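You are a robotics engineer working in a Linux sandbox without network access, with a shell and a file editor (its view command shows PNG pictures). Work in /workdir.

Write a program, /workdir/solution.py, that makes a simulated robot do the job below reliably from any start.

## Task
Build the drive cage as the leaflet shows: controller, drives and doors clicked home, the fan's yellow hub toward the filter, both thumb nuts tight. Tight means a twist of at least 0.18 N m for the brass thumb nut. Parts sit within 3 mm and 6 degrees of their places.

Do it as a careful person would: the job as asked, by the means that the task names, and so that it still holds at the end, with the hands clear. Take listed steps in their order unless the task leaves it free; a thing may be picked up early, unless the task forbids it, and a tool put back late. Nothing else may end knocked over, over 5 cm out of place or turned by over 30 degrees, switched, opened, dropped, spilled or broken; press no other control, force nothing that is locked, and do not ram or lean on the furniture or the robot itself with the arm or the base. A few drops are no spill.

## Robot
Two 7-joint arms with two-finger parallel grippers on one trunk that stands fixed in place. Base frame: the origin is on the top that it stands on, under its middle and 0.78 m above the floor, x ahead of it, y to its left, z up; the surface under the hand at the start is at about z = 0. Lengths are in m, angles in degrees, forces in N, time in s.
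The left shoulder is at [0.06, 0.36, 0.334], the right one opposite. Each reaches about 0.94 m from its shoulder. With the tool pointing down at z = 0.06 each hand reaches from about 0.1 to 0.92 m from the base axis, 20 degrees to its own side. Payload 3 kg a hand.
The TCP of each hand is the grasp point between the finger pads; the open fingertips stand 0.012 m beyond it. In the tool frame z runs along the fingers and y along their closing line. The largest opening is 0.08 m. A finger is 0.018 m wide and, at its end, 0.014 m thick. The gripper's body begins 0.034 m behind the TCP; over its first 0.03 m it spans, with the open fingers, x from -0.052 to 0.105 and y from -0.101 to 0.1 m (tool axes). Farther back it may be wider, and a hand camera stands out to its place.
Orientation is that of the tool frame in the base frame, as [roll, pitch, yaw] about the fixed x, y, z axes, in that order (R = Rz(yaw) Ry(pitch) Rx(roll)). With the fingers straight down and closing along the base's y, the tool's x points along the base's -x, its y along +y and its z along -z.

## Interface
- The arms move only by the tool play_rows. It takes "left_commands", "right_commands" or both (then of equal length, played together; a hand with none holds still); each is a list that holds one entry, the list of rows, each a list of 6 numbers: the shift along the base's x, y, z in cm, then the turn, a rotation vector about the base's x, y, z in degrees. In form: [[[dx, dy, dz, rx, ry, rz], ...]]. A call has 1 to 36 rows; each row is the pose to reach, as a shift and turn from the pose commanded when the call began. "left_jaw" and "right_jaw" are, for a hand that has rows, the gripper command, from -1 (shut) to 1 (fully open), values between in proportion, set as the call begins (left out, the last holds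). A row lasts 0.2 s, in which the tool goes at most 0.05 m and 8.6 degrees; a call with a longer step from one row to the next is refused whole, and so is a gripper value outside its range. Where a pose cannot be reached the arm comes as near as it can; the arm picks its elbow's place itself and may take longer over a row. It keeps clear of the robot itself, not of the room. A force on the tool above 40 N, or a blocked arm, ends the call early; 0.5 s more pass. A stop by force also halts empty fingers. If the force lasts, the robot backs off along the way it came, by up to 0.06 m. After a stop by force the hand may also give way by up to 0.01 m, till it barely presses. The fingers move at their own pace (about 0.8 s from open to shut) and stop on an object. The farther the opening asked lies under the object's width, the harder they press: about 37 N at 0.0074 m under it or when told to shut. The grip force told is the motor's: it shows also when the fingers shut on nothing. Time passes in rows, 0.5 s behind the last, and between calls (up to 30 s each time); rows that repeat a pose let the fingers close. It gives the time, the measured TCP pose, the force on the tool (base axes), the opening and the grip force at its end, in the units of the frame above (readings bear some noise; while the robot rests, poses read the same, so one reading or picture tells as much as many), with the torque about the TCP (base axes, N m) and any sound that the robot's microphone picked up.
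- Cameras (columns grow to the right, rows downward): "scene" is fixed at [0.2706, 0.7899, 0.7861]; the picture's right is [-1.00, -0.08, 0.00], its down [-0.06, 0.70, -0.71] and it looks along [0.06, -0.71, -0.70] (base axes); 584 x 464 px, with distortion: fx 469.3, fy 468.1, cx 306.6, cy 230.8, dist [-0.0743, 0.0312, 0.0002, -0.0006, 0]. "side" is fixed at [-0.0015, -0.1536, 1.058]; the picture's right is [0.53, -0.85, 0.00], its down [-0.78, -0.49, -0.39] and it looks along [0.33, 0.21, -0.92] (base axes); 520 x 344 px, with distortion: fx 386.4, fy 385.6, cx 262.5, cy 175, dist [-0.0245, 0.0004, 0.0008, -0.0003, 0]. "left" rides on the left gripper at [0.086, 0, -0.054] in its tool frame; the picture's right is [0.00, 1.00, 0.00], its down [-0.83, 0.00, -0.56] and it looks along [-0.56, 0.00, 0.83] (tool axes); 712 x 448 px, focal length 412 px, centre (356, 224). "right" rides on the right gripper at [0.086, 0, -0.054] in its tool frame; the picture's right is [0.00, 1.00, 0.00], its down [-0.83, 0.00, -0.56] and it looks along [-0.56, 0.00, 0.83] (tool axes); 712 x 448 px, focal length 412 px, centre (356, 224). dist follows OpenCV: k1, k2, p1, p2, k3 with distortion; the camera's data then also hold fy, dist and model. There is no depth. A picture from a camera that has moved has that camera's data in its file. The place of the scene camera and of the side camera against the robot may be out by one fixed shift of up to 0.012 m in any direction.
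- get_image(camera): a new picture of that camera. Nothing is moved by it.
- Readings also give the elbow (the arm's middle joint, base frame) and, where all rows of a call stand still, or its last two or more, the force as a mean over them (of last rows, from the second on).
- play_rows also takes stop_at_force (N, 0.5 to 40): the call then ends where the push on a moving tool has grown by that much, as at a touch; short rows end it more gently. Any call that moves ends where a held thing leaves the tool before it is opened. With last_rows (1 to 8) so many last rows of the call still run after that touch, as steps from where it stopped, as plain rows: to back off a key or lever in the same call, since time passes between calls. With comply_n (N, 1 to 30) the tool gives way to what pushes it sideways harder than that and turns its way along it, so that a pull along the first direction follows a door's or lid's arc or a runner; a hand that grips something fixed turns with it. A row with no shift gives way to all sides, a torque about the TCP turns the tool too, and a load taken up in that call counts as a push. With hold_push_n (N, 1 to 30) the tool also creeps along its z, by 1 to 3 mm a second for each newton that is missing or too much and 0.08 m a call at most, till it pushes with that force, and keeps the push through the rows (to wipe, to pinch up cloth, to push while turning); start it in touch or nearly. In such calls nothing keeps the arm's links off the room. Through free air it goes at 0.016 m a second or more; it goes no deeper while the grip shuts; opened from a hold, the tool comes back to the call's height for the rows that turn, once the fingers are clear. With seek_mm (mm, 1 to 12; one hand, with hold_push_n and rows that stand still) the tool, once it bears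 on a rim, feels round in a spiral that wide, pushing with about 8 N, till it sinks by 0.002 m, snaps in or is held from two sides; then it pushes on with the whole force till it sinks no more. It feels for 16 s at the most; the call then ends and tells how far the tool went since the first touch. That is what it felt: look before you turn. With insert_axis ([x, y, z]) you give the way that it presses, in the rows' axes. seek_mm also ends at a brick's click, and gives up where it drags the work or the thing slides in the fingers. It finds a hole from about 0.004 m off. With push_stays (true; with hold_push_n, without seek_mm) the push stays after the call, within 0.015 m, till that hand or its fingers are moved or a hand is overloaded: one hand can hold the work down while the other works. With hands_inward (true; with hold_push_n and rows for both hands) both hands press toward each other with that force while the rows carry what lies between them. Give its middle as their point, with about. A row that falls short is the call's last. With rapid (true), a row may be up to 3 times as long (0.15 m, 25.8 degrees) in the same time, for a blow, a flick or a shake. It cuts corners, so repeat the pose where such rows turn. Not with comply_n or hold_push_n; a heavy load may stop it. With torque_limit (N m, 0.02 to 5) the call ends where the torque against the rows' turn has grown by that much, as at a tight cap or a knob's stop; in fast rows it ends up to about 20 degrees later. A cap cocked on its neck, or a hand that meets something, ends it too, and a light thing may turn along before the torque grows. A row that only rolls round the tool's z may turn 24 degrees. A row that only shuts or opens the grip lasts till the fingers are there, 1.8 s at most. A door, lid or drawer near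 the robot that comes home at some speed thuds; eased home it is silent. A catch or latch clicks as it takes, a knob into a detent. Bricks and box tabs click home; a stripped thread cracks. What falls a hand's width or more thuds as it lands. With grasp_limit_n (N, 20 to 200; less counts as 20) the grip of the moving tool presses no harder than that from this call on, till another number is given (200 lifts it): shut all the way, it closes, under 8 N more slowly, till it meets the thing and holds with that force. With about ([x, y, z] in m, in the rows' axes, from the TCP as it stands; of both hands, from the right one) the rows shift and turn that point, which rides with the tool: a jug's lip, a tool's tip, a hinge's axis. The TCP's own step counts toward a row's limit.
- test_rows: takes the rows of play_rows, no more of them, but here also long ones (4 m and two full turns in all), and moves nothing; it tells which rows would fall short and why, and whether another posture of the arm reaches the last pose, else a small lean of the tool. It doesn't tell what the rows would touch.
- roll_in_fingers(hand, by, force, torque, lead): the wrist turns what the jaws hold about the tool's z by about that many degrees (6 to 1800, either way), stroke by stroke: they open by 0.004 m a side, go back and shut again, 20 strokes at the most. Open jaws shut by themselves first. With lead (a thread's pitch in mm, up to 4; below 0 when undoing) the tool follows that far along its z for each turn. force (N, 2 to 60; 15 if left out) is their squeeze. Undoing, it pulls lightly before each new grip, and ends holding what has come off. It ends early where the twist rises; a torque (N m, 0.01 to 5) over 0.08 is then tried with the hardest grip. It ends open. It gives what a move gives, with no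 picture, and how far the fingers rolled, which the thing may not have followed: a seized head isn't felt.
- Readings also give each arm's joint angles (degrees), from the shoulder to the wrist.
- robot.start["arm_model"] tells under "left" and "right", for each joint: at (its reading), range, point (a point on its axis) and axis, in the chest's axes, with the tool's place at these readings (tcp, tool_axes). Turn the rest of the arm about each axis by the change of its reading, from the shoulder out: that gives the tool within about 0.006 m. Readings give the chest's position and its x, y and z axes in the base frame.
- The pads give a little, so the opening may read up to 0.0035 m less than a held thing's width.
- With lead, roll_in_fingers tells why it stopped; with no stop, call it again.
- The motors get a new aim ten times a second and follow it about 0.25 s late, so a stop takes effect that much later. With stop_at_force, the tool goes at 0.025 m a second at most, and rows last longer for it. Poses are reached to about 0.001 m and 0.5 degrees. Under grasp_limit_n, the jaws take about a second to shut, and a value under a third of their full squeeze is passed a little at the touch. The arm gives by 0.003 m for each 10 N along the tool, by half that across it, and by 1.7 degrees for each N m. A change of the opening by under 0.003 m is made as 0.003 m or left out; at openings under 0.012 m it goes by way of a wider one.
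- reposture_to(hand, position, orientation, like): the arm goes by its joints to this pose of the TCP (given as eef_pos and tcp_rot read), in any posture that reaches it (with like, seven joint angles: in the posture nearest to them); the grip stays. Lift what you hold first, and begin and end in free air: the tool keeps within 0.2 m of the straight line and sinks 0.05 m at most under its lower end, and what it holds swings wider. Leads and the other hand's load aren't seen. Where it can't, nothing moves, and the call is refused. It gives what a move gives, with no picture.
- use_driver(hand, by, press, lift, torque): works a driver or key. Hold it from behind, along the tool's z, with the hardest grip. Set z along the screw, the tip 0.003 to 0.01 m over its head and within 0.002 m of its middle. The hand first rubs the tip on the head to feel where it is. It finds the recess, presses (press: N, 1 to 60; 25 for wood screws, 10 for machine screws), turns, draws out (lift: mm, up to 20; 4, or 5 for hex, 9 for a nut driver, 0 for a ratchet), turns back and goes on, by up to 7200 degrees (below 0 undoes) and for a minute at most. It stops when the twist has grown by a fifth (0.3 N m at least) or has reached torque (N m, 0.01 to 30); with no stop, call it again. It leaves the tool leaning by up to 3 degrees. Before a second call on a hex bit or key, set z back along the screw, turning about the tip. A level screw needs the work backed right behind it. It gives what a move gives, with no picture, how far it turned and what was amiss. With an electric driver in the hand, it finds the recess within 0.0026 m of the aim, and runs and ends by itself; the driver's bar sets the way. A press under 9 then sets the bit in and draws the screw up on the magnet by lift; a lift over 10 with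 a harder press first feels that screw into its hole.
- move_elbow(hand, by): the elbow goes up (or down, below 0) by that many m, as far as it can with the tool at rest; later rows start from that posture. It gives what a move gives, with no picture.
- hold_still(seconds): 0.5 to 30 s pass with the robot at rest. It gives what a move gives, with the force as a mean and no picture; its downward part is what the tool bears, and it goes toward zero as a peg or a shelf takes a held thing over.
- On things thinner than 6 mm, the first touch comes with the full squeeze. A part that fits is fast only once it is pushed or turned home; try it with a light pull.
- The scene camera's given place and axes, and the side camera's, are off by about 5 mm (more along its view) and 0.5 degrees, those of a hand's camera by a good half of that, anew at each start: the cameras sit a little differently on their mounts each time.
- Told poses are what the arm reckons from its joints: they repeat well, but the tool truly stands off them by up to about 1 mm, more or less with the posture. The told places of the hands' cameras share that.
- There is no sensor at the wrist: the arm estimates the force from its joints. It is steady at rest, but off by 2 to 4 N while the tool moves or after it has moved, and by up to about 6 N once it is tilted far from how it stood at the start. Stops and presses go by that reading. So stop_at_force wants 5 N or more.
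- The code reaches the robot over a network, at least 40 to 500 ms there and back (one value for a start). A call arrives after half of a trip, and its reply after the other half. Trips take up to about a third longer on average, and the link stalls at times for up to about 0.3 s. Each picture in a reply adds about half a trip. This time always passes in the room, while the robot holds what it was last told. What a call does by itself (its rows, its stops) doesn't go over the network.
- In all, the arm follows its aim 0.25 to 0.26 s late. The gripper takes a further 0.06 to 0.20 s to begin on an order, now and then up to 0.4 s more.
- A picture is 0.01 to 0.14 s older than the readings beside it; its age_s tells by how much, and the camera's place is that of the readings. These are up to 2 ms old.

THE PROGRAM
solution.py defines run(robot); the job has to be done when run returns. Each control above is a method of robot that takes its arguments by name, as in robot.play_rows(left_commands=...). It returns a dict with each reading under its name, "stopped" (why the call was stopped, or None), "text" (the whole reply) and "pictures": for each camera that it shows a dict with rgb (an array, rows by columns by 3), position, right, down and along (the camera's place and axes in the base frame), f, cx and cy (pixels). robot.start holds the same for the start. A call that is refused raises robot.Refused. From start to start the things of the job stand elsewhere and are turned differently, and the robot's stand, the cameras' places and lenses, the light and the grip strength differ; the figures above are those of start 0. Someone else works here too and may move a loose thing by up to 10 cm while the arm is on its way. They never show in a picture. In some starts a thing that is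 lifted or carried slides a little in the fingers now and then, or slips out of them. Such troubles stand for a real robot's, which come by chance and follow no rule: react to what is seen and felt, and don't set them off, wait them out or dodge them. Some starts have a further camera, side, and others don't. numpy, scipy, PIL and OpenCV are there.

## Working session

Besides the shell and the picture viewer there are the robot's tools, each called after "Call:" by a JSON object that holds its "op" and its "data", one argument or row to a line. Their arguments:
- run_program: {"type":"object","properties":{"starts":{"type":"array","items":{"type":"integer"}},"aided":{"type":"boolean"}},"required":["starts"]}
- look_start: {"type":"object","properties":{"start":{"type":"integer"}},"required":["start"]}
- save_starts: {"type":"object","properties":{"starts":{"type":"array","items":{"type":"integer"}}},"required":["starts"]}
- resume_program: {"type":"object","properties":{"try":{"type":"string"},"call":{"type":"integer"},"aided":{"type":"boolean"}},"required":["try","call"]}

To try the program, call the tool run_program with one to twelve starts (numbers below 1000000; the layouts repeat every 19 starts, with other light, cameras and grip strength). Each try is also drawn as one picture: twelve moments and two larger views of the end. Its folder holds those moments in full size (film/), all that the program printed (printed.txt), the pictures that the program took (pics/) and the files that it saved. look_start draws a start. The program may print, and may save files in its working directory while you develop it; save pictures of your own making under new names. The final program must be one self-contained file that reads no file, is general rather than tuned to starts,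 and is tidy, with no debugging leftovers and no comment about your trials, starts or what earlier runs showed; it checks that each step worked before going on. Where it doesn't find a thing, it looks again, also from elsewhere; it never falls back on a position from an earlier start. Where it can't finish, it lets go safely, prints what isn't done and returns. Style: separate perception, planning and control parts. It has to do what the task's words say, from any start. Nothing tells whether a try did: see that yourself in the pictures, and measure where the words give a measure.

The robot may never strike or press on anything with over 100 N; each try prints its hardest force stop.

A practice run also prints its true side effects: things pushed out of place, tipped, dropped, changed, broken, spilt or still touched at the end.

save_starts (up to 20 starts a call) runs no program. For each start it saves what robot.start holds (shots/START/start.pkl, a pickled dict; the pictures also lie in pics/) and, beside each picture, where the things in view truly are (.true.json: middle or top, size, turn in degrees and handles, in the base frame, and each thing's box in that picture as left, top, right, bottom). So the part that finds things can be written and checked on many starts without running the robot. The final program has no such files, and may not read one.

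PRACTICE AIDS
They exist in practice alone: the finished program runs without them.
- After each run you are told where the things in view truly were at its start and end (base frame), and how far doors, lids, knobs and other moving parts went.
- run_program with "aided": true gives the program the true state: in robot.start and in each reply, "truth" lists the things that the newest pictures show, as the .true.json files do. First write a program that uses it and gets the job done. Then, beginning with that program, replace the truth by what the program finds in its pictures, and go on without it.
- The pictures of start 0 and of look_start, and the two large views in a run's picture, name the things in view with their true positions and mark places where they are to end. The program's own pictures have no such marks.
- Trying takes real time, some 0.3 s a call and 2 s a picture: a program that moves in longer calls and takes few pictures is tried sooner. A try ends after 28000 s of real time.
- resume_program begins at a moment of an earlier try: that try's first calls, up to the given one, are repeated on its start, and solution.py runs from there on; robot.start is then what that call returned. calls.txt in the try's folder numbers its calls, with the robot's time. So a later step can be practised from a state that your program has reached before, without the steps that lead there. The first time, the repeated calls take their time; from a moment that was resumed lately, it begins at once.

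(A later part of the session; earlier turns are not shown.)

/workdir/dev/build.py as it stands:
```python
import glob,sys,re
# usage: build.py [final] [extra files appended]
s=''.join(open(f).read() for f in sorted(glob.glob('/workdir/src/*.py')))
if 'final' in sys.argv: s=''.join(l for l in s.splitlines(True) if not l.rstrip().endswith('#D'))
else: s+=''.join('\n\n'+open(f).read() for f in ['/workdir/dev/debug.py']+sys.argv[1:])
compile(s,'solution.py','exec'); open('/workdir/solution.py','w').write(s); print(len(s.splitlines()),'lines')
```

View /workdir/runs/048_start54/film.png

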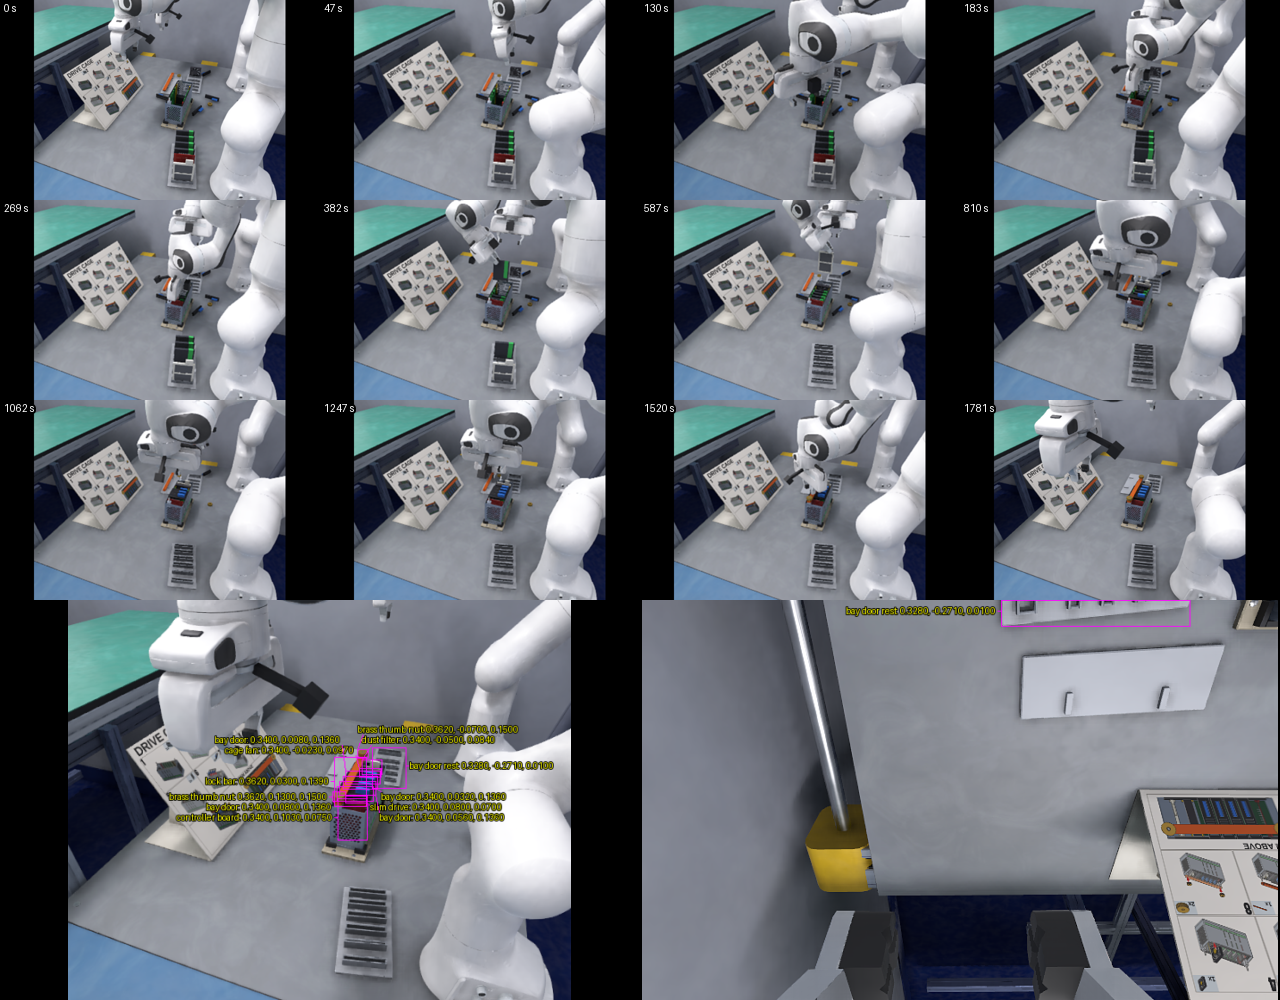

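```bash
cd /workdir; cat src/b_shapes.py; sed -n 1,224p src/d_search.py
```

```text
# --- The shapes. The cage's x runs from the controller to the filter, its y to the studs' side and
# --- its z up from the table. Each part has the cage's axes when it is in place.

COLOURS = {  # as an upward face looks where the table shows as TABLE_GREY
    "black": (42, 41, 42), "slate": (58, 58, 61), "green": (54, 138, 68), "red": (120, 38, 34),
    "yellow": (170, 145, 28), "white": (180, 175, 165), "blue": (42, 85, 154), "orange": (180, 86, 42),
    "brass": (140, 115, 48), "steel": (111, 116, 128), "silver": (150, 150, 152), "grey": (128, 128, 130),
    "tan": (100, 92, 75), "shade": (19, 24, 21), "finger": (200, 205, 210), "paper": (200, 188, 172),
}
TABLE_GREY = 102.0
RIM, POST_TOP, STUD_TOP = 128.0, 135.8, 156.0
STUDS = ((-100.0, 22.0), (100.0, 22.0))
BAYS = (-50.0, -26.0, -2.0, 22.0)
GUIDES = [(-76.0, 2.2, "red")] + [(x, 7.6, "green") for x in BAYS] + [(52.0, 15.6, "yellow"), (80.0, 5.6, "white")]


def cage_shape():
    solids = [box(pm(104), pm(38), (10, 18), "shade", plain=True), box(pm(124), pm(52), (0, 10), "tan", plain=True)]
    for s in (-1, 1):
        solids += [box(pm(106), (38 * s, 40 * s), (10, RIM - 1.7), "steel"),
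                   box((104 * s, 106 * s), pm(38), (10, RIM - 1.7), "steel"),
                   prism([(35.4 * s, 122), (35.4 * s, 126), (37.4 * s, RIM), (40.1 * s, RIM), (40.1 * s, 126.5),
                          (38 * s, 122)], 0, pm(94), "black"),
                   box(pm(94), (37.8 * s, 38 * s), (18, 122), "shade", plain=True)]
        for (x, width, colour), t in grid(GUIDES, (-1, 1)):
            inner, outer = x + t * width / 2, x + t * (width / 2 + 3.2)
            solids.append(prism([(inner, 18), (inner, RIM - 2.4), (inner + 2.2 * t, RIM - 0.1), (outer, RIM - 1.1),
                                 (outer, 18)], 1, (30.8 * s, 35.6 * s), colour))
    for x, y in STUDS:
        solids += [box((x - 6.5, x + 6.5), (y - 9, y + 9), (105, POST_TOP), "steel", bevel=0.8),
                   disc((x, y), 3, 2, (POST_TOP, STUD_TOP), "silver", sides=8, plain=True)]
    return Shape(solids, spacing=2.5)


def fingers_shape(gap):
    """Both fingers in the tool frame at an opening."""
    solids = []
    for s in (-1, 1):
        face = gap / MM / 2
        solids += [box(pm(9.2), (s * (face + 2.5), s * (face + 9.1)), (-3, 8.9), "black"),
                   box(pm(9.2), (s * face, s * (face + 2.5)), (-3, 8.9), "black", plain=True),
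                   box(pm(9.2), (s * face, s * (face + 9.1)), (-7, -3), "black", plain=True),
                   box(pm(9.2), (s * (face + 9.1), s * (face + 13.7)), (-7, 8.9), "finger", plain=True),
                   prism([(s * (face + 7), -6.5), (s * (face + 14), -6.5), (s * (face + 26), -24),
                          (s * (face + 26), -36), (s * (face + 16), -36), (s * (face + 16), -22)],
                         0, pm(10.5), "finger", plain=True)]
    return Shape(solids, spacing=1.0)


def rest_shape(half_length, half_width, height, *holders):
    """A plate with holders, each given by its x and y ranges."""
    return Shape([box(pm(half_length), pm(half_width), (0, 8), "grey")]
                 + [box(xs, ys, (8, height), "grey", plain=True) for xs, ys in holders], spacing=4)


CAGE = cage_shape()
CAGE_DEPTHS = Shape([box(pm(104), pm(38), (10, 85), "shade", plain=True)])  # too dark to show a part's edges
SHAPES = {
    "cage": CAGE,
    "leaflet": Shape([prism([(-93, 0), (-90, 0), (53, 265), (50, 265)], 0, pm(210), "paper")], spacing=10),
    "drive rest": rest_shape(98, 50, 28, *[((x - 7, x + 7), pm(39)) for x in (-78, -43, -12, 18, 48, 78)]),
    "fan rest": rest_shape(105, 50, 20, ((66, 88), pm(39)),
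                           *[((x - 6.5, x + 6.5), pm(39)) for x in (-79, -43, -7, 29)]),
    "bar rest": rest_shape(120, 40, 15, *[((x - 4, x + 4), (7, 33)) for x in pm(61)]),
    "controller": Shape([box((-4, -2.4), pm(35), pm(55), "red"),
                         box((-2.4, 4), pm(19.5), (3, 52.5), "slate", plain=True),
                         box((-4.05, -2.35), pm(28), (-55.05, -49), "yellow")]
                        + [box((-2.5, -2.35), (y - 6, y + 6), (-25.5, -11.5), "slate") for y in (-16, 0, 16)]),
    "drive": Shape([box(pm(3.5), pm(35), (-44.7, 50), "slate", bevel=1.0),
                    box(pm(3.55), (-30, -14), (-30.3, 50.05), "green"),
                    box((3, 3.55), (-9, 31.5), (-23, 37.5), "silver")]
                   + [box(pm(3.5), ys, (-50, -44), "slate", bevel=1.0) for ys in ((-35, -30), (8, 35))]),
    "fan": Shape([prism(clipped(35, 35, 1.8), 0, pm(7.5), "slate", bevel=0.3),
                  disc((0, 0), 12.9, 0, (7, 7.55), "yellow")]),
    "filter": Shape([box(pm(2.5), pm(35), (-64, 45.5), "white", bevel=0.8),
                     box(pm(2.5), (-27.8, -4), (45.5, 64.2), "white", bevel=0.8),
                     box(pm(2.55), pm(28.8), (-5.7, 36.8), "slate"),
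                     box(pm(2.55), pm(28.8), (-55, -12.8), "slate")]),
    "door": Shape([box(pm(11), pm(40), (-8.7, -0.9), "black", bevel=1.0),
                   box(pm(3.5), pm(34.7), (-14.5, -8.7), "black"),
                   box(pm(4), (-34.3, -2.3), (-0.9, 14.4), "blue", bevel=1.0)]),
    "bar": Shape([prism(clipped(110, 9, 1.2), 2, pm(4), "orange", bevel=0.3)]
                 + [disc((x, 0), 3.4, 2, pm(4.02), "shade", sides=12) for x in pm(100)]),
    "nut": Shape([disc((0, 0), 12.8, 2, (-2.5, 6.5), "brass", sides=20),
                  disc((0, 0), 6, 2, (-6.5, -2.5), "brass", sides=12, plain=True)]
                 + [disc((0, 0), 3.3, 2, (6 * s, 6.52 * s), "shade", sides=12) for s in (-1, 1)]),
}
PARTS = ("bar", "door", "controller", "filter", "drive", "fan", "nut")  # the easiest to tell first
RESTS = {"controller": ("drive rest", (42, 0)), "fan": ("fan rest", (-77, 0)), "bar": ("bar rest", (0, -20))}


class Place:
    """Where a part belongs in the cage's frame. It meets the cage at the height `mouth`, and may be let go
    up to `drop` above its place; `symmetries` are turns that leave it the same."""

    def __init__(self, kind, position, mouth, drop, clicks=False, symmetries=(np.eye(4),)):
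        self.kind, self.pose, self.clicks, self.symmetries = kind, shift(*np.array(position) * MM), clicks, symmetries
        self.entry = mouth * MM - SHAPES[kind].corners[:, 2].min() - self.pose[2, 3]
        self.drop = drop * MM


def leaflet_places():
    """All places in the leaflet's order."""
    return ([Place("controller", (-72.8, 0, 75), RIM, 80, clicks=True)]
            + [Place("drive", (x, 0, 70), RIM, 80, clicks=True) for x in BAYS]
            + [Place("fan", (52, 0, 97), RIM, 40), Place("filter", (80, 0, 84), RIM, 80)]
            + [Place("door", (x, 0, 136.7), RIM, 0, clicks=True) for x in BAYS]
            + [Place("bar", (0, STUDS[0][1], POST_TOP + 4), STUD_TOP, 9, symmetries=(np.eye(4), turn("z", 180)))]
            + [Place("nut", (x, y, POST_TOP + 14.5), STUD_TOP, 6, symmetries=[turn("z", a) for a in range(0, 360, 30)])
               for x, y in STUDS])


# --- Searching the table. Each colour of the shapes belongs to a tint that can be told apart in a picture.

TINTS = ("black", "dark", "green", "red", "gold", "white", "blue", "orange", "cream", "paper", "table")
TINT_OF = {"black": "black", "slate": "dark", "green": "green", "red": "red", "yellow": "gold",
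           "brass": "gold", "white": "white", "blue": "blue", "orange": "orange", "tan": "cream", "paper": "paper"}


def ramp(values, low, high):
    return np.clip((values - low) / (high - low), 0, 1)


def tint_maps(rgb):
    """For each pixel and tint, how well they agree: 0 to 255."""
    hue, saturation, value = cv2.split(cv2.cvtColor(np.maximum(rgb, 1), cv2.COLOR_RGB2HSV))

    def band(centre, half, least_saturation, least_value):
        return (ramp(np.abs(wrapped(hue - centre)), half + 6, half) * ramp(value, least_value - 12, least_value)
                * ramp(saturation, 0.6 * least_saturation, least_saturation))

    maps = {"green": band(132, 24, 0.4, 48), "red": band(0, 9, 0.42, 45), "gold": band(48, 12, 0.42, 55),
            "blue": band(216, 9, 0.52, 60), "orange": band(21, 8, 0.55, 70),
            "white": ramp(value, 125, 160) * ramp(saturation, 0.35, 0.22),
            "cream": np.maximum(band(32, 18, 0.1, 80), ramp(value, 145, 170)) * ramp(saturation, 0.45, 0.35),
            "table": ramp(saturation, 0.16, 0.08) * ramp(value, 45, 65)}
    dull = 1 - np.max([maps[t] for t in ("green", "red", "gold", "blue")], 0)
    maps["black"], maps["dark"] = dull * ramp(value, 72, 52), dull * ramp(value, 90, 70)
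    maps["paper"] = ndimage.grey_closing(ndimage.grey_opening(maps["cream"], 3), 61)  # the drawings are filled in
    return np.stack([(255 * maps[t]).astype(np.uint8) for t in TINTS], -1)


class Scan:
    """A sight in the base frame prepared for searching: its tints, and how far it sees past known things.
    What is dark beyond the table's extent is the floor."""

    def __init__(self, sight, extent):
        self.sight, picture = sight, sight.picture
        self.to_camera = inverse(sight.camera)
        self.maps = tint_maps(picture.rgb)
        rays = picture.rays(np.stack(np.meshgrid(*map(np.arange, picture.size)), -1)[::4, ::4]) @ sight.camera[:3, :3].T
        ground = sight.camera[:2, 3] + rays[..., :2] * sight.camera[2, 3] / np.maximum(-rays[..., 2:], 1e-3)
        on_table = np.all(np.abs(ground - np.mean(extent, 1)) < np.ptp(extent, axis=1) / 2 + 0.01, -1).astype(np.uint8)
        self.on_table = cv2.resize(on_table, picture.size, interpolation=cv2.INTER_NEAREST)
        for tint in ("black", "dark"):
            self.maps[..., TINTS.index(tint)] *= self.on_table
        hidden = np.zeros(picture.rgb.shape[:2], np.uint8)
        for corners in picture.robot:
            local = carry(self.to_camera, corners)
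            if local[:, 2].min() > 0.005:
                cv2.fillConvexPoly(hidden, cv2.convexHull(picture.project(local).astype(np.int32)), 1)
        self.reach = np.where(cv2.dilate(hidden, np.ones((11, 11), np.uint8)) > 0, 0, 9).astype(np.float16)

    def explain(self, shape, pose):
        """Takes a known body into account: nothing is looked for in it or behind it."""
        picture = self.sight.picture
        corners = picture.project(carry(self.to_camera @ pose, shape.corners))
        low, high = (np.clip(c, 0, picture.size).astype(int) for c in (corners.min(0) - 4, corners.max(0) + 4))
        if (high - low).min() < 4:
            return
        pixels = np.stack(np.meshgrid(np.arange(low[0], high[0], 2), np.arange(low[1], high[1], 2)), -1)
        depth = self.sight.render([(shape, pose)], pixels.reshape(-1, 2))[0].reshape(pixels.shape[:2])
        depth = cv2.erode(np.minimum(depth - 8 * MM, 9).astype(np.float32), np.ones((3, 3), np.uint8))
        patch = self.reach[low[1]:high[1], low[0]:high[0]]
        patch[:] = np.minimum(patch, depth.repeat(2, 0).repeat(2, 1)[:patch.shape[0], :patch.shape[1]])

    def tint(self, at, index):
        """How well the pixels at some rows and columns agree with a tint: 0 to 1."""
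        return self.maps[(*at, index)] / 255

    def read(self, points):
        """The rows and columns of points in the picture, and whether it shows them."""
        picture, local = self.sight.picture, carry(self.to_camera, points)
        pixels = picture.project(local)
        column, row = np.moveaxis(np.rint(np.clip(pixels, 0, picture.size - 1)).astype(int), -1, 0)
        unhidden = np.linalg.norm(local, axis=-1) < self.reach[row, column]
        return (row, column), picture.shows(pixels) & (local[..., 2] > 0.03) & unhidden


class Stance:
    """One way in which a part can rest, with sample points of how it then looks from each direction.
    Its pose is given by x, y, the height of what it stands on, and its heading."""

    STEP, SIDE, SAMPLES = 0.22, 9, 30

    def __init__(self, kind, rotation, mark_mm, mark_tint, yaws=360):
        self.kind, self.shape, self.yaws = kind, SHAPES[kind], yaws
        heights = carry(rotation, self.shape.corners)[:, 2]
        self.pose, self.top = shift(z=-heights.min()) @ rotation, np.ptp(heights)
        self.tilt = tilt_of(rotation)
        self.steady = self.tilt > 0 or kind in ("fan", "bar", "nut")  # the others topple easily when upright
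        self.bases = (0.0, 0.008, 0.015)[:2 + (kind == "bar")]  # the table, a rest's plate, the saddles on it
        if not self.steady and kind != "door":
            self.bases = (0.008,)
        self.mark, self.mark_tint = carry(self.pose, np.array(mark_mm) * MM), TINTS.index(mark_tint)
        self.solid_tints = np.array([TINTS.index(TINT_OF[s.colour]) if s.colour in TINT_OF else -1
                                     for s in self.shape.solids] + [-1])
        self.groups = [t for t in np.unique(self.solid_tints) if t >= 0] + [-1]  # the last group lies outside
        count = (self.SIDE ** 2, len(self.groups) * self.SAMPLES)
        self.points, self.tints, self.weights = np.zeros(count + (3,)), np.zeros(count, int), np.zeros(count)
        self.ready = np.zeros(count[0], bool)

    def placed(self, x, y, z, yaw):
        return shift(x, y, z) @ turn("z", yaw) @ self.pose

    def sample(self, key):
        """Samples each tint of the part, and the surroundings, as they show from one direction."""
        flat = (np.array(divmod(key, self.SIDE)) - self.SIDE // 2) * self.STEP
        toward = unit(np.r_[flat, np.sqrt(max(0.1, 1 - flat @ flat))])
        centre, corners = carry(self.pose, self.shape.centre), carry(self.pose, self.shape.corners)
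        u = unit(np.cross([0, 1, 0], toward))
        v, pitch = np.cross(toward, u), max(0.8 * MM, self.shape.radius / 70)
        a, b = np.meshgrid(*[np.arange(w.min() - 7 * pitch, w.max() + 7 * pitch, pitch)
                             for w in ((corners - centre) @ u, (corners - centre) @ v)])
        eye = centre + toward
        rays = unit(centre + a[..., None] * u + b[..., None] * v - eye)
        depth, which, normal = self.shape.cast(carry(inverse(self.pose), eye), rays.reshape(-1, 3) @ self.pose[:3, :3])
        depth, which, upward = (w.reshape(a.shape) for w in (depth, which, normal @ self.pose[2, :3]))
        away, nearest = ndimage.distance_transform_edt(which < 0, return_indices=True)
        points, tints = eye + rays * depth[tuple(nearest)][..., None], self.solid_tints[which[tuple(nearest)]]
        exposed = np.exp((points[..., 2] - self.top) / (0.03 if self.top < 0.2 else 1.0))  # low points may be hidden
        exposed *= np.where(which < 0, 1, 0.1 + 0.9 * np.clip(upward, 0, 1))  # and sides lie in the shade
        for g, tint in enumerate(self.groups):
            inside = (which >= 0) & (tints == tint)
            where = inside if tint >= 0 else (away > 2) & (away < 6) & (tints >= 0)
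            area = np.cumsum(exposed[where]) * pitch ** 2
            if len(area):
                picks = np.searchsorted(area, (np.arange(self.SAMPLES) * 0.618 + 0.3) % 1 * area[-1])
                part = slice(g * self.SAMPLES, (g + 1) * self.SAMPLES)
                self.points[key, part], self.tints[key, part] = points[where][picks], tints[where][picks]
                self.weights[key, part] = min(1.0, area[-1] / (60 * MM ** 2))
        self.ready[key] = True

    def scores(self, places, scans):
        """How well the scans bear out the part at each place (rows of x, y, z, yaw): 0 to 1."""
        spin = np.exp(1j * np.radians(places[:, 3]))
        shape = (len(places), len(self.groups))
        agreed, weighed, framed = np.zeros(shape), np.zeros(shape), np.zeros(shape)
        for scan in scans:
            middle = places[:, :3] + [0, 0, self.top / 2]
            near = np.flatnonzero(scan.sight.picture.shows(scan.sight.picture.project(carry(scan.to_camera, middle)),
                                                           -self.shape.radius * 1200))
            toward = unit(scan.sight.camera[:3, 3] - middle[near])
            flat = (toward[:, 0] + 1j * toward[:, 1]) / spin[near] / self.STEP
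            row, column = np.clip(np.rint([flat.real, flat.imag]) + self.SIDE // 2, 0, self.SIDE - 1).astype(int)
            keys = row * self.SIDE + column
            for key in np.unique(keys[~self.ready[keys]]):
                self.sample(key)
            points = self.points[keys]
            turned = (points[..., 0] + 1j * points[..., 1]) * spin[near, None]
            at, seen = scan.read(np.stack([turned.real, turned.imag, points[..., 2]], -1) + places[near, None, :3])
            values, table = scan.tint(at, self.tints[keys]), scan.tint(at, TINTS.index("table"))
            values[:, -self.SAMPLES:] = ((1 - values) * (0.4 + 0.6 * table))[:, -self.SAMPLES:]
            seen &= (scan.reach[at] > 8) | (self.tints[keys] != TINTS.index("dark"))  # that may be what lies behind
            weights = (seen * self.weights[keys]).reshape(len(near), len(self.groups), self.SAMPLES)
            agreed[near] += (values.reshape(weights.shape) * weights).mean(2)
            weighed[near] += weights.mean(2)
            covered = (scan.reach[at] > 0) & (scan.reach[at] < 8)
            framed[near] += ((seen | covered) * self.weights[keys]).reshape(weights.shape).mean(2)
        counts, open_share = np.minimum(1, weighed / 0.25), weighed.sum(1) / np.maximum(framed.sum(1), 1e-3)
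        needed = [self.groups.index(self.mark_tint), -1]
        counts[:, needed], weighed[:, needed] = 1.5, np.maximum(weighed[:, needed], 0.5)
        fits = np.log(0.05 + 0.95 * agreed / np.maximum(weighed, 1e-3))
        plainly_seen = np.sqrt(np.minimum(1, 2 * open_share)) if TINTS[self.mark_tint] == "dark" else 1
        return np.exp((counts * fits).sum(1) / counts.sum(1)) * plainly_seen

    def seeds(self, scans, region, base, occupied):
        """Free points in the region (x and y ranges) where the scans show the part's mark at its height."""
        spacing = 0.004 if self.shape.radius < 0.2 else 0.02
        x, y = np.meshgrid(*[np.arange(low, high, spacing) for low, high in region])
        points = np.stack([x, y, np.full(x.shape, self.mark[2] + base)], -1)
        share, views = np.zeros(x.shape), np.zeros(x.shape)
        for scan in scans:
            at, seen = scan.read(points)
            seen &= (scan.reach[at] > 8) | (TINTS[self.mark_tint] != "dark")
            share, views = share + seen * scan.tint(at, self.mark_tint), views + seen
        share = cv2.GaussianBlur(share / np.maximum(views, 1), (0, 0), 0.7)
        merit = share - 0.9 * cv2.GaussianBlur(share, (0, 0), 6)
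        ridges = merit >= np.minimum(ndimage.maximum_filter(merit, (1, 3)), ndimage.maximum_filter(merit, (3, 1)))
        points = points[ridges & (share > 0.2)][np.argsort(-merit[ridges & (share > 0.2)])[:3000]]
        return points[Boxes.dots(points).clearances(occupied, far=0.002) > -2 * MM][:500]

    def search(self, scans, region, base, occupied, count):
        """The best places in the region, each as (score, pose)."""
        marks = self.seeds(scans, region, base, occupied)
        yaws = np.arange(0, self.yaws, 12.0 if self.shape.radius < 0.1 else 5.0)
        back = np.exp(1j * np.radians(yaws)) * (self.mark[0] + 1j * self.mark[1])
        places = np.stack(np.broadcast_arrays(marks[:, :1] - back.real, marks[:, 1:2] - back.imag, base, yaws), -1)
        places = places.reshape(-1, 4)
        scores = np.concatenate([self.scores(places[i:i + 1500], scans) for i in range(0, len(places), 1500)] or [[]])
        likely = np.argsort(-scores)[:2000]
        if len(likely):
            gaps = HULLS[self.kind].at([self.placed(*place) for place in places[likely]]).clearances(occupied, far=0.0)
            places, scores = places[likely], scores[likely] * (gaps.reshape(len(likely), -1).min(1) > -6 * MM)
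        found, random = [], np.random.default_rng(0)
        while len(found) < count and scores.max(initial=0) > 0.2:
            best = places[scores.argmax()]
            scores[(np.linalg.norm(places[:, :2] - best[:2], axis=1) < 0.012 + self.shape.radius / 10)
                   & (np.abs((places[:, 3] - best[3] + self.yaws / 2) % self.yaws - self.yaws / 2) < 40)] = 0
            size, stride = 1.0, max(3 * MM, self.shape.radius / 15)
            while size > 0.15:
                trials = best + size * random.normal(size=(50, 4)) * [stride, stride, 2 * MM * (self.top < 0.04), 4]
                trials[0], trials[:, 2] = best, np.clip(trials[:, 2], 0, 0.02)
                merits = self.scores(trials, scans)
                best, size = trials[merits.argmax()], size * (1.0 if merits.max() > merits[0] + 0.01 else 0.6)
            found.append((merits.max(), self.placed(*best)))
        return found


def lying(kind, mark_mm, mark_tint, tilts, yaws=360):
    return [Stance(kind, turn("y", tilt), mark_mm, mark_tint, yaws) for tilt in tilts]


STANCES = {
    "cage": lying("cage", (-76, -33, 127), "red", (0,)),
    "leaflet": lying("leaflet", (180, -80, 25), "paper", (0,)),
    "controller": lying("controller", (-3.2, 27, 50), "red", (0, 90, -90)),
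    "drive": lying("drive", (0, -22, 49), "green", (0, 90, -90)),
    "fan": lying("fan", (0, 0, 33), "dark", (0, 90, -90)),
    "filter": lying("filter", (0, -16, 61), "white", (0, 90, -90)),
    "door": lying("door", (0, -18, 8), "blue", (90, -90, 35, -35, 115, -115, 0)),
    "bar": lying("bar", (0, 0, 4), "orange", (0,), yaws=180),
    "nut": lying("nut", (8, 0, 5), "gold", (0,), yaws=12) + lying("nut", (8, 0, -1), "gold", (180,), yaws=12),
}
```

```bash
cd /workdir; cat src/e_scene.py src/e_view.py
```

```text
# --- What is known of the table.

def hull_boxes(kind):
    """The room that a thing takes up."""
    if kind == "cage":
        walls = [wall for s in (-1, 1) for wall in ((pm(106), (30.8 * s, 40.2 * s), (0, RIM)),
                                                    ((93 * s, 106 * s), pm(40), (0, RIM)))]
        return Boxes.spanning((pm(106), pm(40.2), (0, 100)), (pm(124), pm(52), (0, 13)), *walls, *[
            span for x, y in STUDS for span in (((x - 6.5, x + 6.5), (y - 9, y + 9), (RIM, POST_TOP)),
                                                ((x - 3, x + 3), (y - 3, y + 3), (RIM, STUD_TOP)))])
    if kind == "drive":
        return Boxes.spanning((pm(3.5), pm(35), pm(50)))
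    if kind == "leaflet":
        return (Boxes.spanning((pm(212), (-30, 4), (0, 303))).at(shift(y=-0.093) @ turn("x", -28.4) @ turn("z", 180))
                + Boxes.spanning((pm(212), (-40, 100), (0, 90)), (pm(212), (20, 100), (90, 200))))
    return Boxes.around(SHAPES[kind])


HULLS = {kind: hull_boxes(kind) for kind in SHAPES}
MAST = (Boxes.spanning((pm(52), pm(52), (-20, 52)), (pm(53), pm(38), (30, 90)), (pm(25), pm(25), (95, 900)),
                       rounding=15)
        + Boxes.spanning(((-85, 77), pm(28), (78, 116)), rounding=8))
LEAST_MERIT = 0.16  # a match that is borne out by less than this is no find


class Thing:
    """Something on the table. `place` is set once it sits in the cage."""

    def __init__(self, kind, pose, merit=1.0):
        self.kind, self.shape, self.pose, self.merit, self.place = kind, SHAPES[kind], pose, merit, None
        self.facing_known = self.tight = self.hard_to_see = self.inspected = False
        self.tries, self.doubts = [], 0  # the grasps that failed on it, and the troubles since it was picked
        self.set_down = []  # the poses in which it was laid on the table

    def boxes(self):
        return HULLS[self.kind].at(self.pose)


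def refine(kind, pose, sights, radii=(6, 3, 2)):
    """Fits the pose of something that rests on the table."""
    if kind not in PARTS:
        wider = () if kind == "cage" else (3 * radii[0], 2 * radii[0])
        return fit_pose(SHAPES[kind], pose, sights, (15, 15, 0.3, 0.1, 0.1, 5), radii=wider + radii)
    lean = 2.5 if kind in ("door", "nut") else 1
    return fit_pose(SHAPES[kind], pose, sights, (6, 6, 3, lean, lean, 6), radii=radii)


def stances_near(kind, pose):
    """The poses close to a given one in which a part is exactly in a stance, on the table or on a rest."""
    for stance in STANCES[kind]:
        level = pose @ inverse(stance.pose)
        base = min(stance.bases, key=lambda height: abs(pose[2, 3] - stance.pose[2, 3] - height))
        if tilt_of(level) < (30 if kind == "door" else 15) and abs(pose[2, 3] - stance.pose[2, 3] - base) < 12 * MM:
            mark = carry(level, stance.mark) - carry(turn("z", heading(level)), stance.mark)
            yield stance.placed(*mark[:2], base, heading(level))


def stays(kind, pose):
    """Whether a part that is let go in a pose keeps it."""
    return any(gap_between(pose, exact)[1] < 3 for exact in stances_near(kind, pose))


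def settle(kind, pose, sights, radii):
    """The best fit of a loose part near a pose. One that has it exactly in a stance is preferred."""
    def exact(near):
        starts = [*stances_near(kind, near), *(stances_near(kind, near @ turn("y", 180)) if kind == "nut" else ())]
        return max((fit_pose(SHAPES[kind], start, sights, (5, 5, 0.1, 0.2, 0.2, 5), radii) for start in starts),
                   key=lambda fit: fit.support - 0.04 * (gap_between(near, fit.pose)[1] > 90), default=None)

    best, allowance = exact(pose), 0.1 if kind in ("door", "nut") else 0.2
    if best and best.support > 0.8:
        return best
    free = refine(kind, pose, sights, radii)
    best = max(filter(None, (best, exact(free.pose))), key=lambda fit: fit.support, default=None)
    return best if best and best.support > free.support - allowance else free


def table_extent(scans, middle, limits):
    """The x and y ranges of the table around a point of it: as far as the scans show its grey."""
    axes = [np.arange(low, high, 0.005) for low, high in limits]
    x, y = np.meshgrid(*axes, indexing="ij")
    grey, gold, known = np.zeros(x.shape), np.zeros(x.shape), np.zeros(x.shape, bool)
    for scan in scans:
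        at, seen = scan.read(np.stack([x, y, np.zeros(x.shape)], -1))
        grey = np.maximum(grey, seen * scan.tint(at, TINTS.index("table")))
        gold, known = np.maximum(gold, seen * scan.tint(at, TINTS.index("gold"))), known | seen
    extent = []
    for axis, band in ((0, np.abs(y - middle[1]) < 0.4), (1, np.abs(x - middle[0]) < 0.25)):
        count = (known & band).sum(1 - axis)
        fence = (axis == 1) & ((gold * band).sum(1 - axis) > 0.18 * count)
        off = (count > 20) & (((grey * band).sum(1 - axis) < 0.35 * count) | fence)
        edges, (low, high) = axes[axis][off], limits[axis]
        extent.append((edges[edges < middle[axis] - 0.2].max(initial=low) + 0.025,
                       edges[edges > middle[axis] + 0.2].min(initial=high) - 0.025))
    return extent


def clutter(scans, extent, known):
    """Points of the table that no scan shows bare, and that the room of the known things doesn't account for."""
    x, y = np.meshgrid(*[np.arange(low, high, 0.005) for low, high in extent], indexing="ij")
    points, bare = np.stack([x, y, np.zeros(x.shape)], -1), np.zeros(x.shape)
    for scan in scans:
        at, seen = scan.read(points)
        bare = np.maximum(bare, seen * scan.tint(at, TINTS.index("table")))
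    points = points[::3, ::3][ndimage.binary_opening(bare < 0.3, np.ones((3, 3)))[::3, ::3]]
    return points[Boxes.dots(points).clearances(known) > 0.02]


def sights_of(point, scans):
    """The sights of the few nearest scans that show a point."""
    showing = [scan.sight for scan in scans if scan.sight.picture.shows(
        scan.sight.picture.project(carry(scan.to_camera, point)), -20)]
    return sorted(showing, key=lambda sight: np.linalg.norm(sight.camera[:3, 3] - point))[:6] or [scans[0].sight]


def find(kind, scans, region, occupied, count=1):
    """The best matches for a kind of thing in a region, each as (merit, pose). None lies in `occupied` room."""
    base, shape, candidates = 0.0 if kind in ("cage", "leaflet") else 0.008, SHAPES[kind], []
    more = {"fan": 20, "filter": 8}.get(kind, 3)  # these have no telling colour
    for index, stance in enumerate(STANCES[kind]):
        usual = index == 0 or kind == "door"
        candidates += [(score * (1.0 if usual else 0.85), pose)
                       for score, pose in stance.search(scans, region, base, occupied, count + (more if usual else 1))
                       if HULLS[kind].at(pose).clearance(occupied) > -5 * MM]
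    fitted, found = [], []
    for score, pose in sorted(candidates, key=lambda c: -c[0])[:4 + more + 5 * count]:
        sights = sights_of(carry(pose, shape.centre), scans)
        fit = refine(kind, pose, sights)
        if 0.3 < fit.support < 0.7 and shape.radius < 0.1:
            fit = max([fit] + [refine(kind, swivelled(pose, yaw), sights) for yaw in (-8, 8)], key=lambda f: f.support)
        fitted.append((score * fit.support * fit.count / (fit.count + 0.12 * len(shape.points)), fit.pose))
    for merit, pose in sorted(fitted, key=lambda c: -c[0]):
        if len(found) < count and merit > LEAST_MERIT and HULLS[kind].at(pose).clearance(occupied) > -3 * MM:
            found.append((merit, pose))
            occupied = occupied + HULLS[kind].grown(6 if kind == "drive" else 0).at(pose)
    return found


def rivals_of(thing):
    """The poses in which a plate has much the same outline and look, but is the wrong way round."""
    lying, middle = int(tilt_of(thing.pose) > 45), shift(x=thing.shape.solids[0].centre[0])
    axes = {"controller": "z" + "xy" * lying, "drive": "y" * lying, "fan": "z"}.get(thing.kind, "")
    return [thing.pose @ middle @ turn(axis, 180) @ inverse(middle) for axis in axes]


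def colour_evidence(shape, pose, rival, sights):
    """How many pixels speak for a pose by their hue, and how many for its rival."""
    def chroma(rgb):
        level = rgb.mean(1, keepdims=True)
        return (rgb - level) / (level + 8)

    votes = []
    for sight in sights:
        picture = sight.picture
        corners = picture.project(carry(inverse(sight.camera) @ pose, shape.corners))
        low, high = (np.clip(c, 0, picture.size).astype(int) for c in (corners.min(0), corners.max(0)))
        pixels = np.stack(np.meshgrid(np.arange(low[0], high[0], 2), np.arange(low[1], high[1], 2)), -1).reshape(-1, 2)
        (_, body, _, ours), (_, rival_body, _, theirs) = (sight.render([(shape, p)] + sight.others, pixels)
                                                          for p in (pose, rival))
        rgb = picture.rgb[pixels[:, 1], pixels[:, 0]]
        ours, theirs, seen = chroma(ours), chroma(theirs), chroma(rgb)
        glare = (rgb.mean(1) > 120) & (np.linalg.norm(seen, axis=1) < 0.4)
        telling = (body == 0) & (rival_body == 0) & (np.linalg.norm(ours - theirs, axis=1) > 0.4) & ~glare
        votes += list(np.sum((seen - 0.4 * (ours + theirs)) * (ours - theirs), 1)[telling] > 0)
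    return sum(votes), len(votes) - sum(votes)


class Scene:
    """The things on the table, as far as they have been seen."""

    def __init__(self):
        self.forget()

    def forget(self):
        self.things, self.lost = [], []
        self.extent = ((-0.05, 0.85), (-0.72, 0.75))
        self.surveyed, self.clutter = False, np.zeros((0, 3))

    def of_kind(self, kind):
        return [thing for thing in self.things if thing.kind == kind]

    @property
    def cage(self):
        return self.of_kind("cage")[0]

    def parts(self):
        return [thing for thing in self.things if thing.kind in PARTS]

    def next_to(self, things):
        """The other loose parts that lie close to some things."""
        room = sum((thing.boxes() for thing in things), NO_BOXES)
        return [t for t in self.parts() if t not in things and t.place is None and not t.boxes().clears(room, 0.04)]

    def occupant(self, place):
        return next((thing for thing in self.things if thing.place is place), None)

    def lose(self, thing):
        self.things.remove(thing)
        self.lost.append(thing)

    def landing(self, thing):
        """Where a thing would be if it came straight down: on the cage, or just over the table."""
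        on_cage = not Boxes.dots(np.r_[thing.pose[:2, 3], 0.05][None]).clears(self.cage.boxes())
        return shift(z=min(0.0, (RIM if on_cage else 12) * MM - thing.boxes().bottom())) @ thing.pose

    def solid_room(self, without=()):
        """The room that no other part can be in."""
        solid = [thing for thing in self.things if thing not in without and not thing.kind.endswith("rest")]
        return sum((thing.boxes() for thing in solid), MAST.grown(-10))

    def boxes(self, without=()):
        """All that an arm must keep clear of. What lies beyond the table's edges is unknown, and so is the
        table itself before it has been surveyed."""
        (_, far), (right, left) = np.array(self.extent) / MM
        right = min(right - 150, -560) if self.surveyed else -560
        room = Boxes.spanning((pm(2000), pm(2000), (-200, -0.6 if self.surveyed else 170)),
                              (pm(2000), (right - 500, right), pm(2000)), (pm(2000), (left + 150, 2000), (0, 200)),
                              ((far + 60, 2000), pm(2000), (0, 500)), ((-2000, -300), pm(2000), pm(2000)))
        if not self.of_kind("leaflet"):
            room = room + Boxes.spanning(((520, 1000), pm(2000), (0, 270)))
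        return sum((thing.boxes() for thing in self.things if thing not in without), room + MAST)


class Vision:
    """Keeps the scene up to date from pictures."""

    def __init__(self, scene):
        self.scene = scene
        self.mounts, self.told, self.greys, self.fingers = {}, {}, {}, {}

    def sight(self, picture, without=()):
        bodies = [(thing.shape, thing.pose) for thing in self.scene.things if thing not in without]
        return Sight(picture, picture.tool @ self.mounts[picture.hand], bodies + picture.hands)

    def scans(self, pictures, without=()):
        scans = [Scan(self.sight(picture, without), self.scene.extent) for picture in pictures]
        for thing in self.scene.things:
            if thing not in without:
                self.explain(scans, thing)
        return scans

    @staticmethod
    def explain(scans, thing):
        if not thing.kind.endswith("rest"):
            for scan in scans:
                scan.explain(thing.shape, thing.pose)

    def learn_camera(self, hand, told, pictures):
        """Takes a camera's colour cast from raw pictures of the table, and its place on the hand from the fingers,
        which alone stay sharp in the mean of the pictures."""
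        self.greys[hand] = np.median([table_colour(picture.rgb) for picture in pictures], axis=0)
        for picture in pictures:
            picture.balance(self.greys[hand])
        self.told[hand], self.fingers[hand] = told, copy.copy(pictures[0])
        self.fingers[hand].rgb = np.mean([picture.rgb for picture in pictures], axis=0)
        self.mounts[hand] = find_mount(told, self.fingers[hand])

    def calibrate(self, pictures):
        """Refines the cameras' places and the cage's from pictures of the cage from different sides."""
        cage, poses = self.scene.cage, []
        for hand in self.mounts:
            sights = [self.sight(picture, [cage]) for picture in pictures if picture.hand == hand]
            self.mounts[hand], pose = fit_mount(self.mounts[hand], self.told[hand], self.fingers[hand], sights,
                                                cage.pose, (6, 4, 3, 2, 2))
            log("mount", hand, inverse(self.told[hand]) @ self.mounts[hand], "cage", pose)  #D
            poses.append(pose)
        cage.pose = blend(*poses, [0.5])[0]

    def discover(self, scans, kind, count):
        """Adds up to `count` things of a kind to the scene; returns them."""
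        found = []
        while len(found) < count:
            matches = find(kind, scans, self.scene.extent, self.scene.solid_room(), count - len(found))
            for merit, pose in matches:
                if merit > 0.7 * matches[0][0]:
                    found.append(Thing(kind, pose, merit))
                    if rivals_of(found[-1]):
                        self.faces_right_way(found[-1], [scan.sight.picture for scan in scans])
                    self.scene.things.append(found[-1])
                    self.explain(scans, found[-1])
                    for scan in scans:
                        scan.sight.others.append((found[-1].shape, found[-1].pose))
            if not matches:
                break
        return found

    def polish(self, thing, pictures):
        """Fits a thing again once its neighbours are known; its merit becomes how well the pictures bear it out."""
        fit = settle(thing.kind, thing.pose, [self.sight(picture, [thing]) for picture in pictures], (4, 2, 2))
        thing.pose, thing.merit = fit.pose, fit.support * min(1.0, fit.count / (0.4 * len(thing.shape.points)))

    def find_rests(self, pictures):
        """Adds the rests that the parts stand on."""
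        for kind, (name, (x, y)) in RESTS.items():
            pose, sights = self.scene.of_kind(kind)[0].pose, [self.sight(picture) for picture in pictures]
            guesses = [shift(*pose[:2, 3]) @ turn("z", heading(pose) + flip) @ shift(x * MM, y * MM)
                       for flip in (0, 180)]
            fit = max((refine(name, guess, sights) for guess in guesses), key=lambda f: f.support)
            if fit.support > 0.4:
                self.scene.things.append(Thing(name, fit.pose, fit.support))

    def track(self, thing, pictures):
        """Fits a loose thing anew in close pictures. Returns whether it is still there."""
        sights = [self.sight(picture, [thing]) for picture in pictures]
        fit = settle(thing.kind, thing.pose, sights, (8, 4, 3, 2))
        for dx, dy, yaw in ((0, 0, 0), (4, 0, 0), (-4, 0, 0), (0, 4, 0), (0, -4, 0), (0, 0, 8), (0, 0, -8)):
            if fit.support < 0.7:
                guess = shift(dx * MM, dy * MM) @ swivelled(thing.pose, yaw)
                other = settle(thing.kind, guess, sights, (14, 8, 4, 3, 2))
                fit = other if other.support > fit.support + 0.08 else fit
        log("track", thing.kind, fit.support, fit.count, inverse(thing.pose) @ fit.pose)  #D
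        distance, angle = gap_between(thing.pose, fit.pose)
        gone = len(fit.outlines[-1].ids) > 20 and Fit(fit.pose, fit.outlines[-1:]).support < 0.2
        if gone or fit.support < (0.42 if distance < 4 * MM and angle < 5 else 0.62) or fit.count < 25:
            return False
        thing.pose, thing.merit = fit.pose, fit.support
        return True

    def strays(self, pictures, without=()):
        return [Strays(self.sight(picture, without), self.scene.extent) for picture in pictures]

    def find_fallen(self, kind, pictures, guess, known=None):
        """A part that lies anyhow near a guessed pose in close pictures, or None. It may be the `known` one."""
        scans = self.strays(pictures, [known])
        fit = locate(kind, scans, guess, self.scene.solid_room([known]))
        log("fallen", kind, guess, fit and (fit.support, fit.count), fit and fit.pose)  #D
        if fit is None or fit.support < 0.6 or fit.count < 50:
            return None
        exact = settle(kind, fit.pose, [scan.sight for scan in scans], (4, 2, 2))
        return Thing(kind, (exact if exact.support > fit.support - 0.07 else fit).pose, fit.support)

    def faces_right_way(self, thing, pictures, surely=True):
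        """Settles which way round a plate is: by a clear lead, or else by any. Returns False where the pictures don't
        tell."""
        sights = [self.sight(picture, [thing]) for picture in pictures]
        lead, factor = (25, 2.5) if surely else (10, 1.2)
        for _ in range(3):
            votes = [(*colour_evidence(thing.shape, thing.pose, rival, sights), rival) for rival in rivals_of(thing)]
            log("facing", thing.kind, [vote[:2] for vote in votes])  #D
            better = [(contra - pro, rival) for pro, contra, rival in votes if contra > lead + factor * pro]
            if not better:
                return all(pro > lead + factor * contra for pro, contra, _ in votes)
            thing.pose = settle(thing.kind, max(better, key=lambda option: option[0])[1], sights, (4, 2, 2)).pose
        return False

    def anchored(self, picture, without=()):
        """A sight whose camera pose is corrected by where the cage shows in it."""
        cage = self.scene.cage
        fit = fit_pose(CAGE, cage.pose, [self.sight(picture, [cage])], (0.6, 0.6, 0.6, 0.12, 0.12, 0.12), (4, 2))
        sight = self.sight(picture, without)
        if fit.count > 40:
            sight.camera = cage.pose @ inverse(fit.pose) @ sight.camera
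        log(" anchor", picture.hand, fit.support, fit.count, inverse(cage.pose) @ fit.pose)  #D
        return sight

    def rise_in_place(self, thing, pictures):
        """How far over its seat the pictures show a part in its place; None if they don't show it there."""
        sights, best = [self.anchored(picture, [thing]) for picture in pictures], None
        for sight in sights:
            sight.others.append((CAGE_DEPTHS, self.scene.cage.pose))
        for rise in np.arange(0, thing.place.entry + 0.004, 0.006):
            fit = fit_pose(thing.shape, shift(z=rise) @ thing.pose, sights, (1, 1, 4, 1, 1.5, 1), (8, 4, 2))
            if fit.count > 40 and fit.support > (best.support + 0.03 if best else 0.62):
                best = fit
                if fit.support > 0.8:
                    break
        log(" check", best and (best.support, best.count), best and inverse(thing.pose) @ best.pose)  #D
        return best and best.pose[2, 3] - thing.pose[2, 3]

    @staticmethod
    def held_pose(thing, tool, sights, anew):
        """The fit of a held part. With `anew` it may have slid between the pads, or turned far about them."""
        axes = tool[:3, :3]
        fit = fit_pose(thing.shape, thing.pose, sights, (1, 0.5, 1, 0.5, 1.2, 0.5), (4, 2, 2), axes)
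        pivot = tool @ shift(*np.clip(pinched(thing.kind, inverse(tool) @ thing.pose), -0.008, 0.008))
        guesses = [(0, 0, 0, 10), (0, 0, -4, 6), (0, 0, 4, 6), *grid((0, -8, 8), (0, 8, 16), (0, -12, 12), [20]),
                   *[(0, dz, side * angle, 16) for angle in range(24, 91, 13) for side in (-1, 1) for dz in (0, 4)]]
        for rank, (dx, dz, angle, radius) in enumerate(guesses if anew else []):
            if fit.support > (0.9 if rank < 3 else 0.7):
                break
            guess = pivot @ shift(dx * MM, 0, dz * MM) @ turn("y", angle) @ inverse(pivot) @ thing.pose
            other = fit_pose(thing.shape, guess, sights, (5, 0.7, 5, 0.8, 8, 0.8), (radius, radius // 2, 3, 2), axes)
            if other.support > fit.support + 0.04 and other.count > 0.5 * fit.count:
                fit = other
        return fit
```

```bash
cd /workdir; python3 dev/build.py; wc -l solution.py; cmp solution.py runs/048_start54/solution.py && echo same; df -h /workdir | tail -1
```

```text
3147 lines
3147 solution.py
same
/dev/vda        252G   14G   68G  17% /
```

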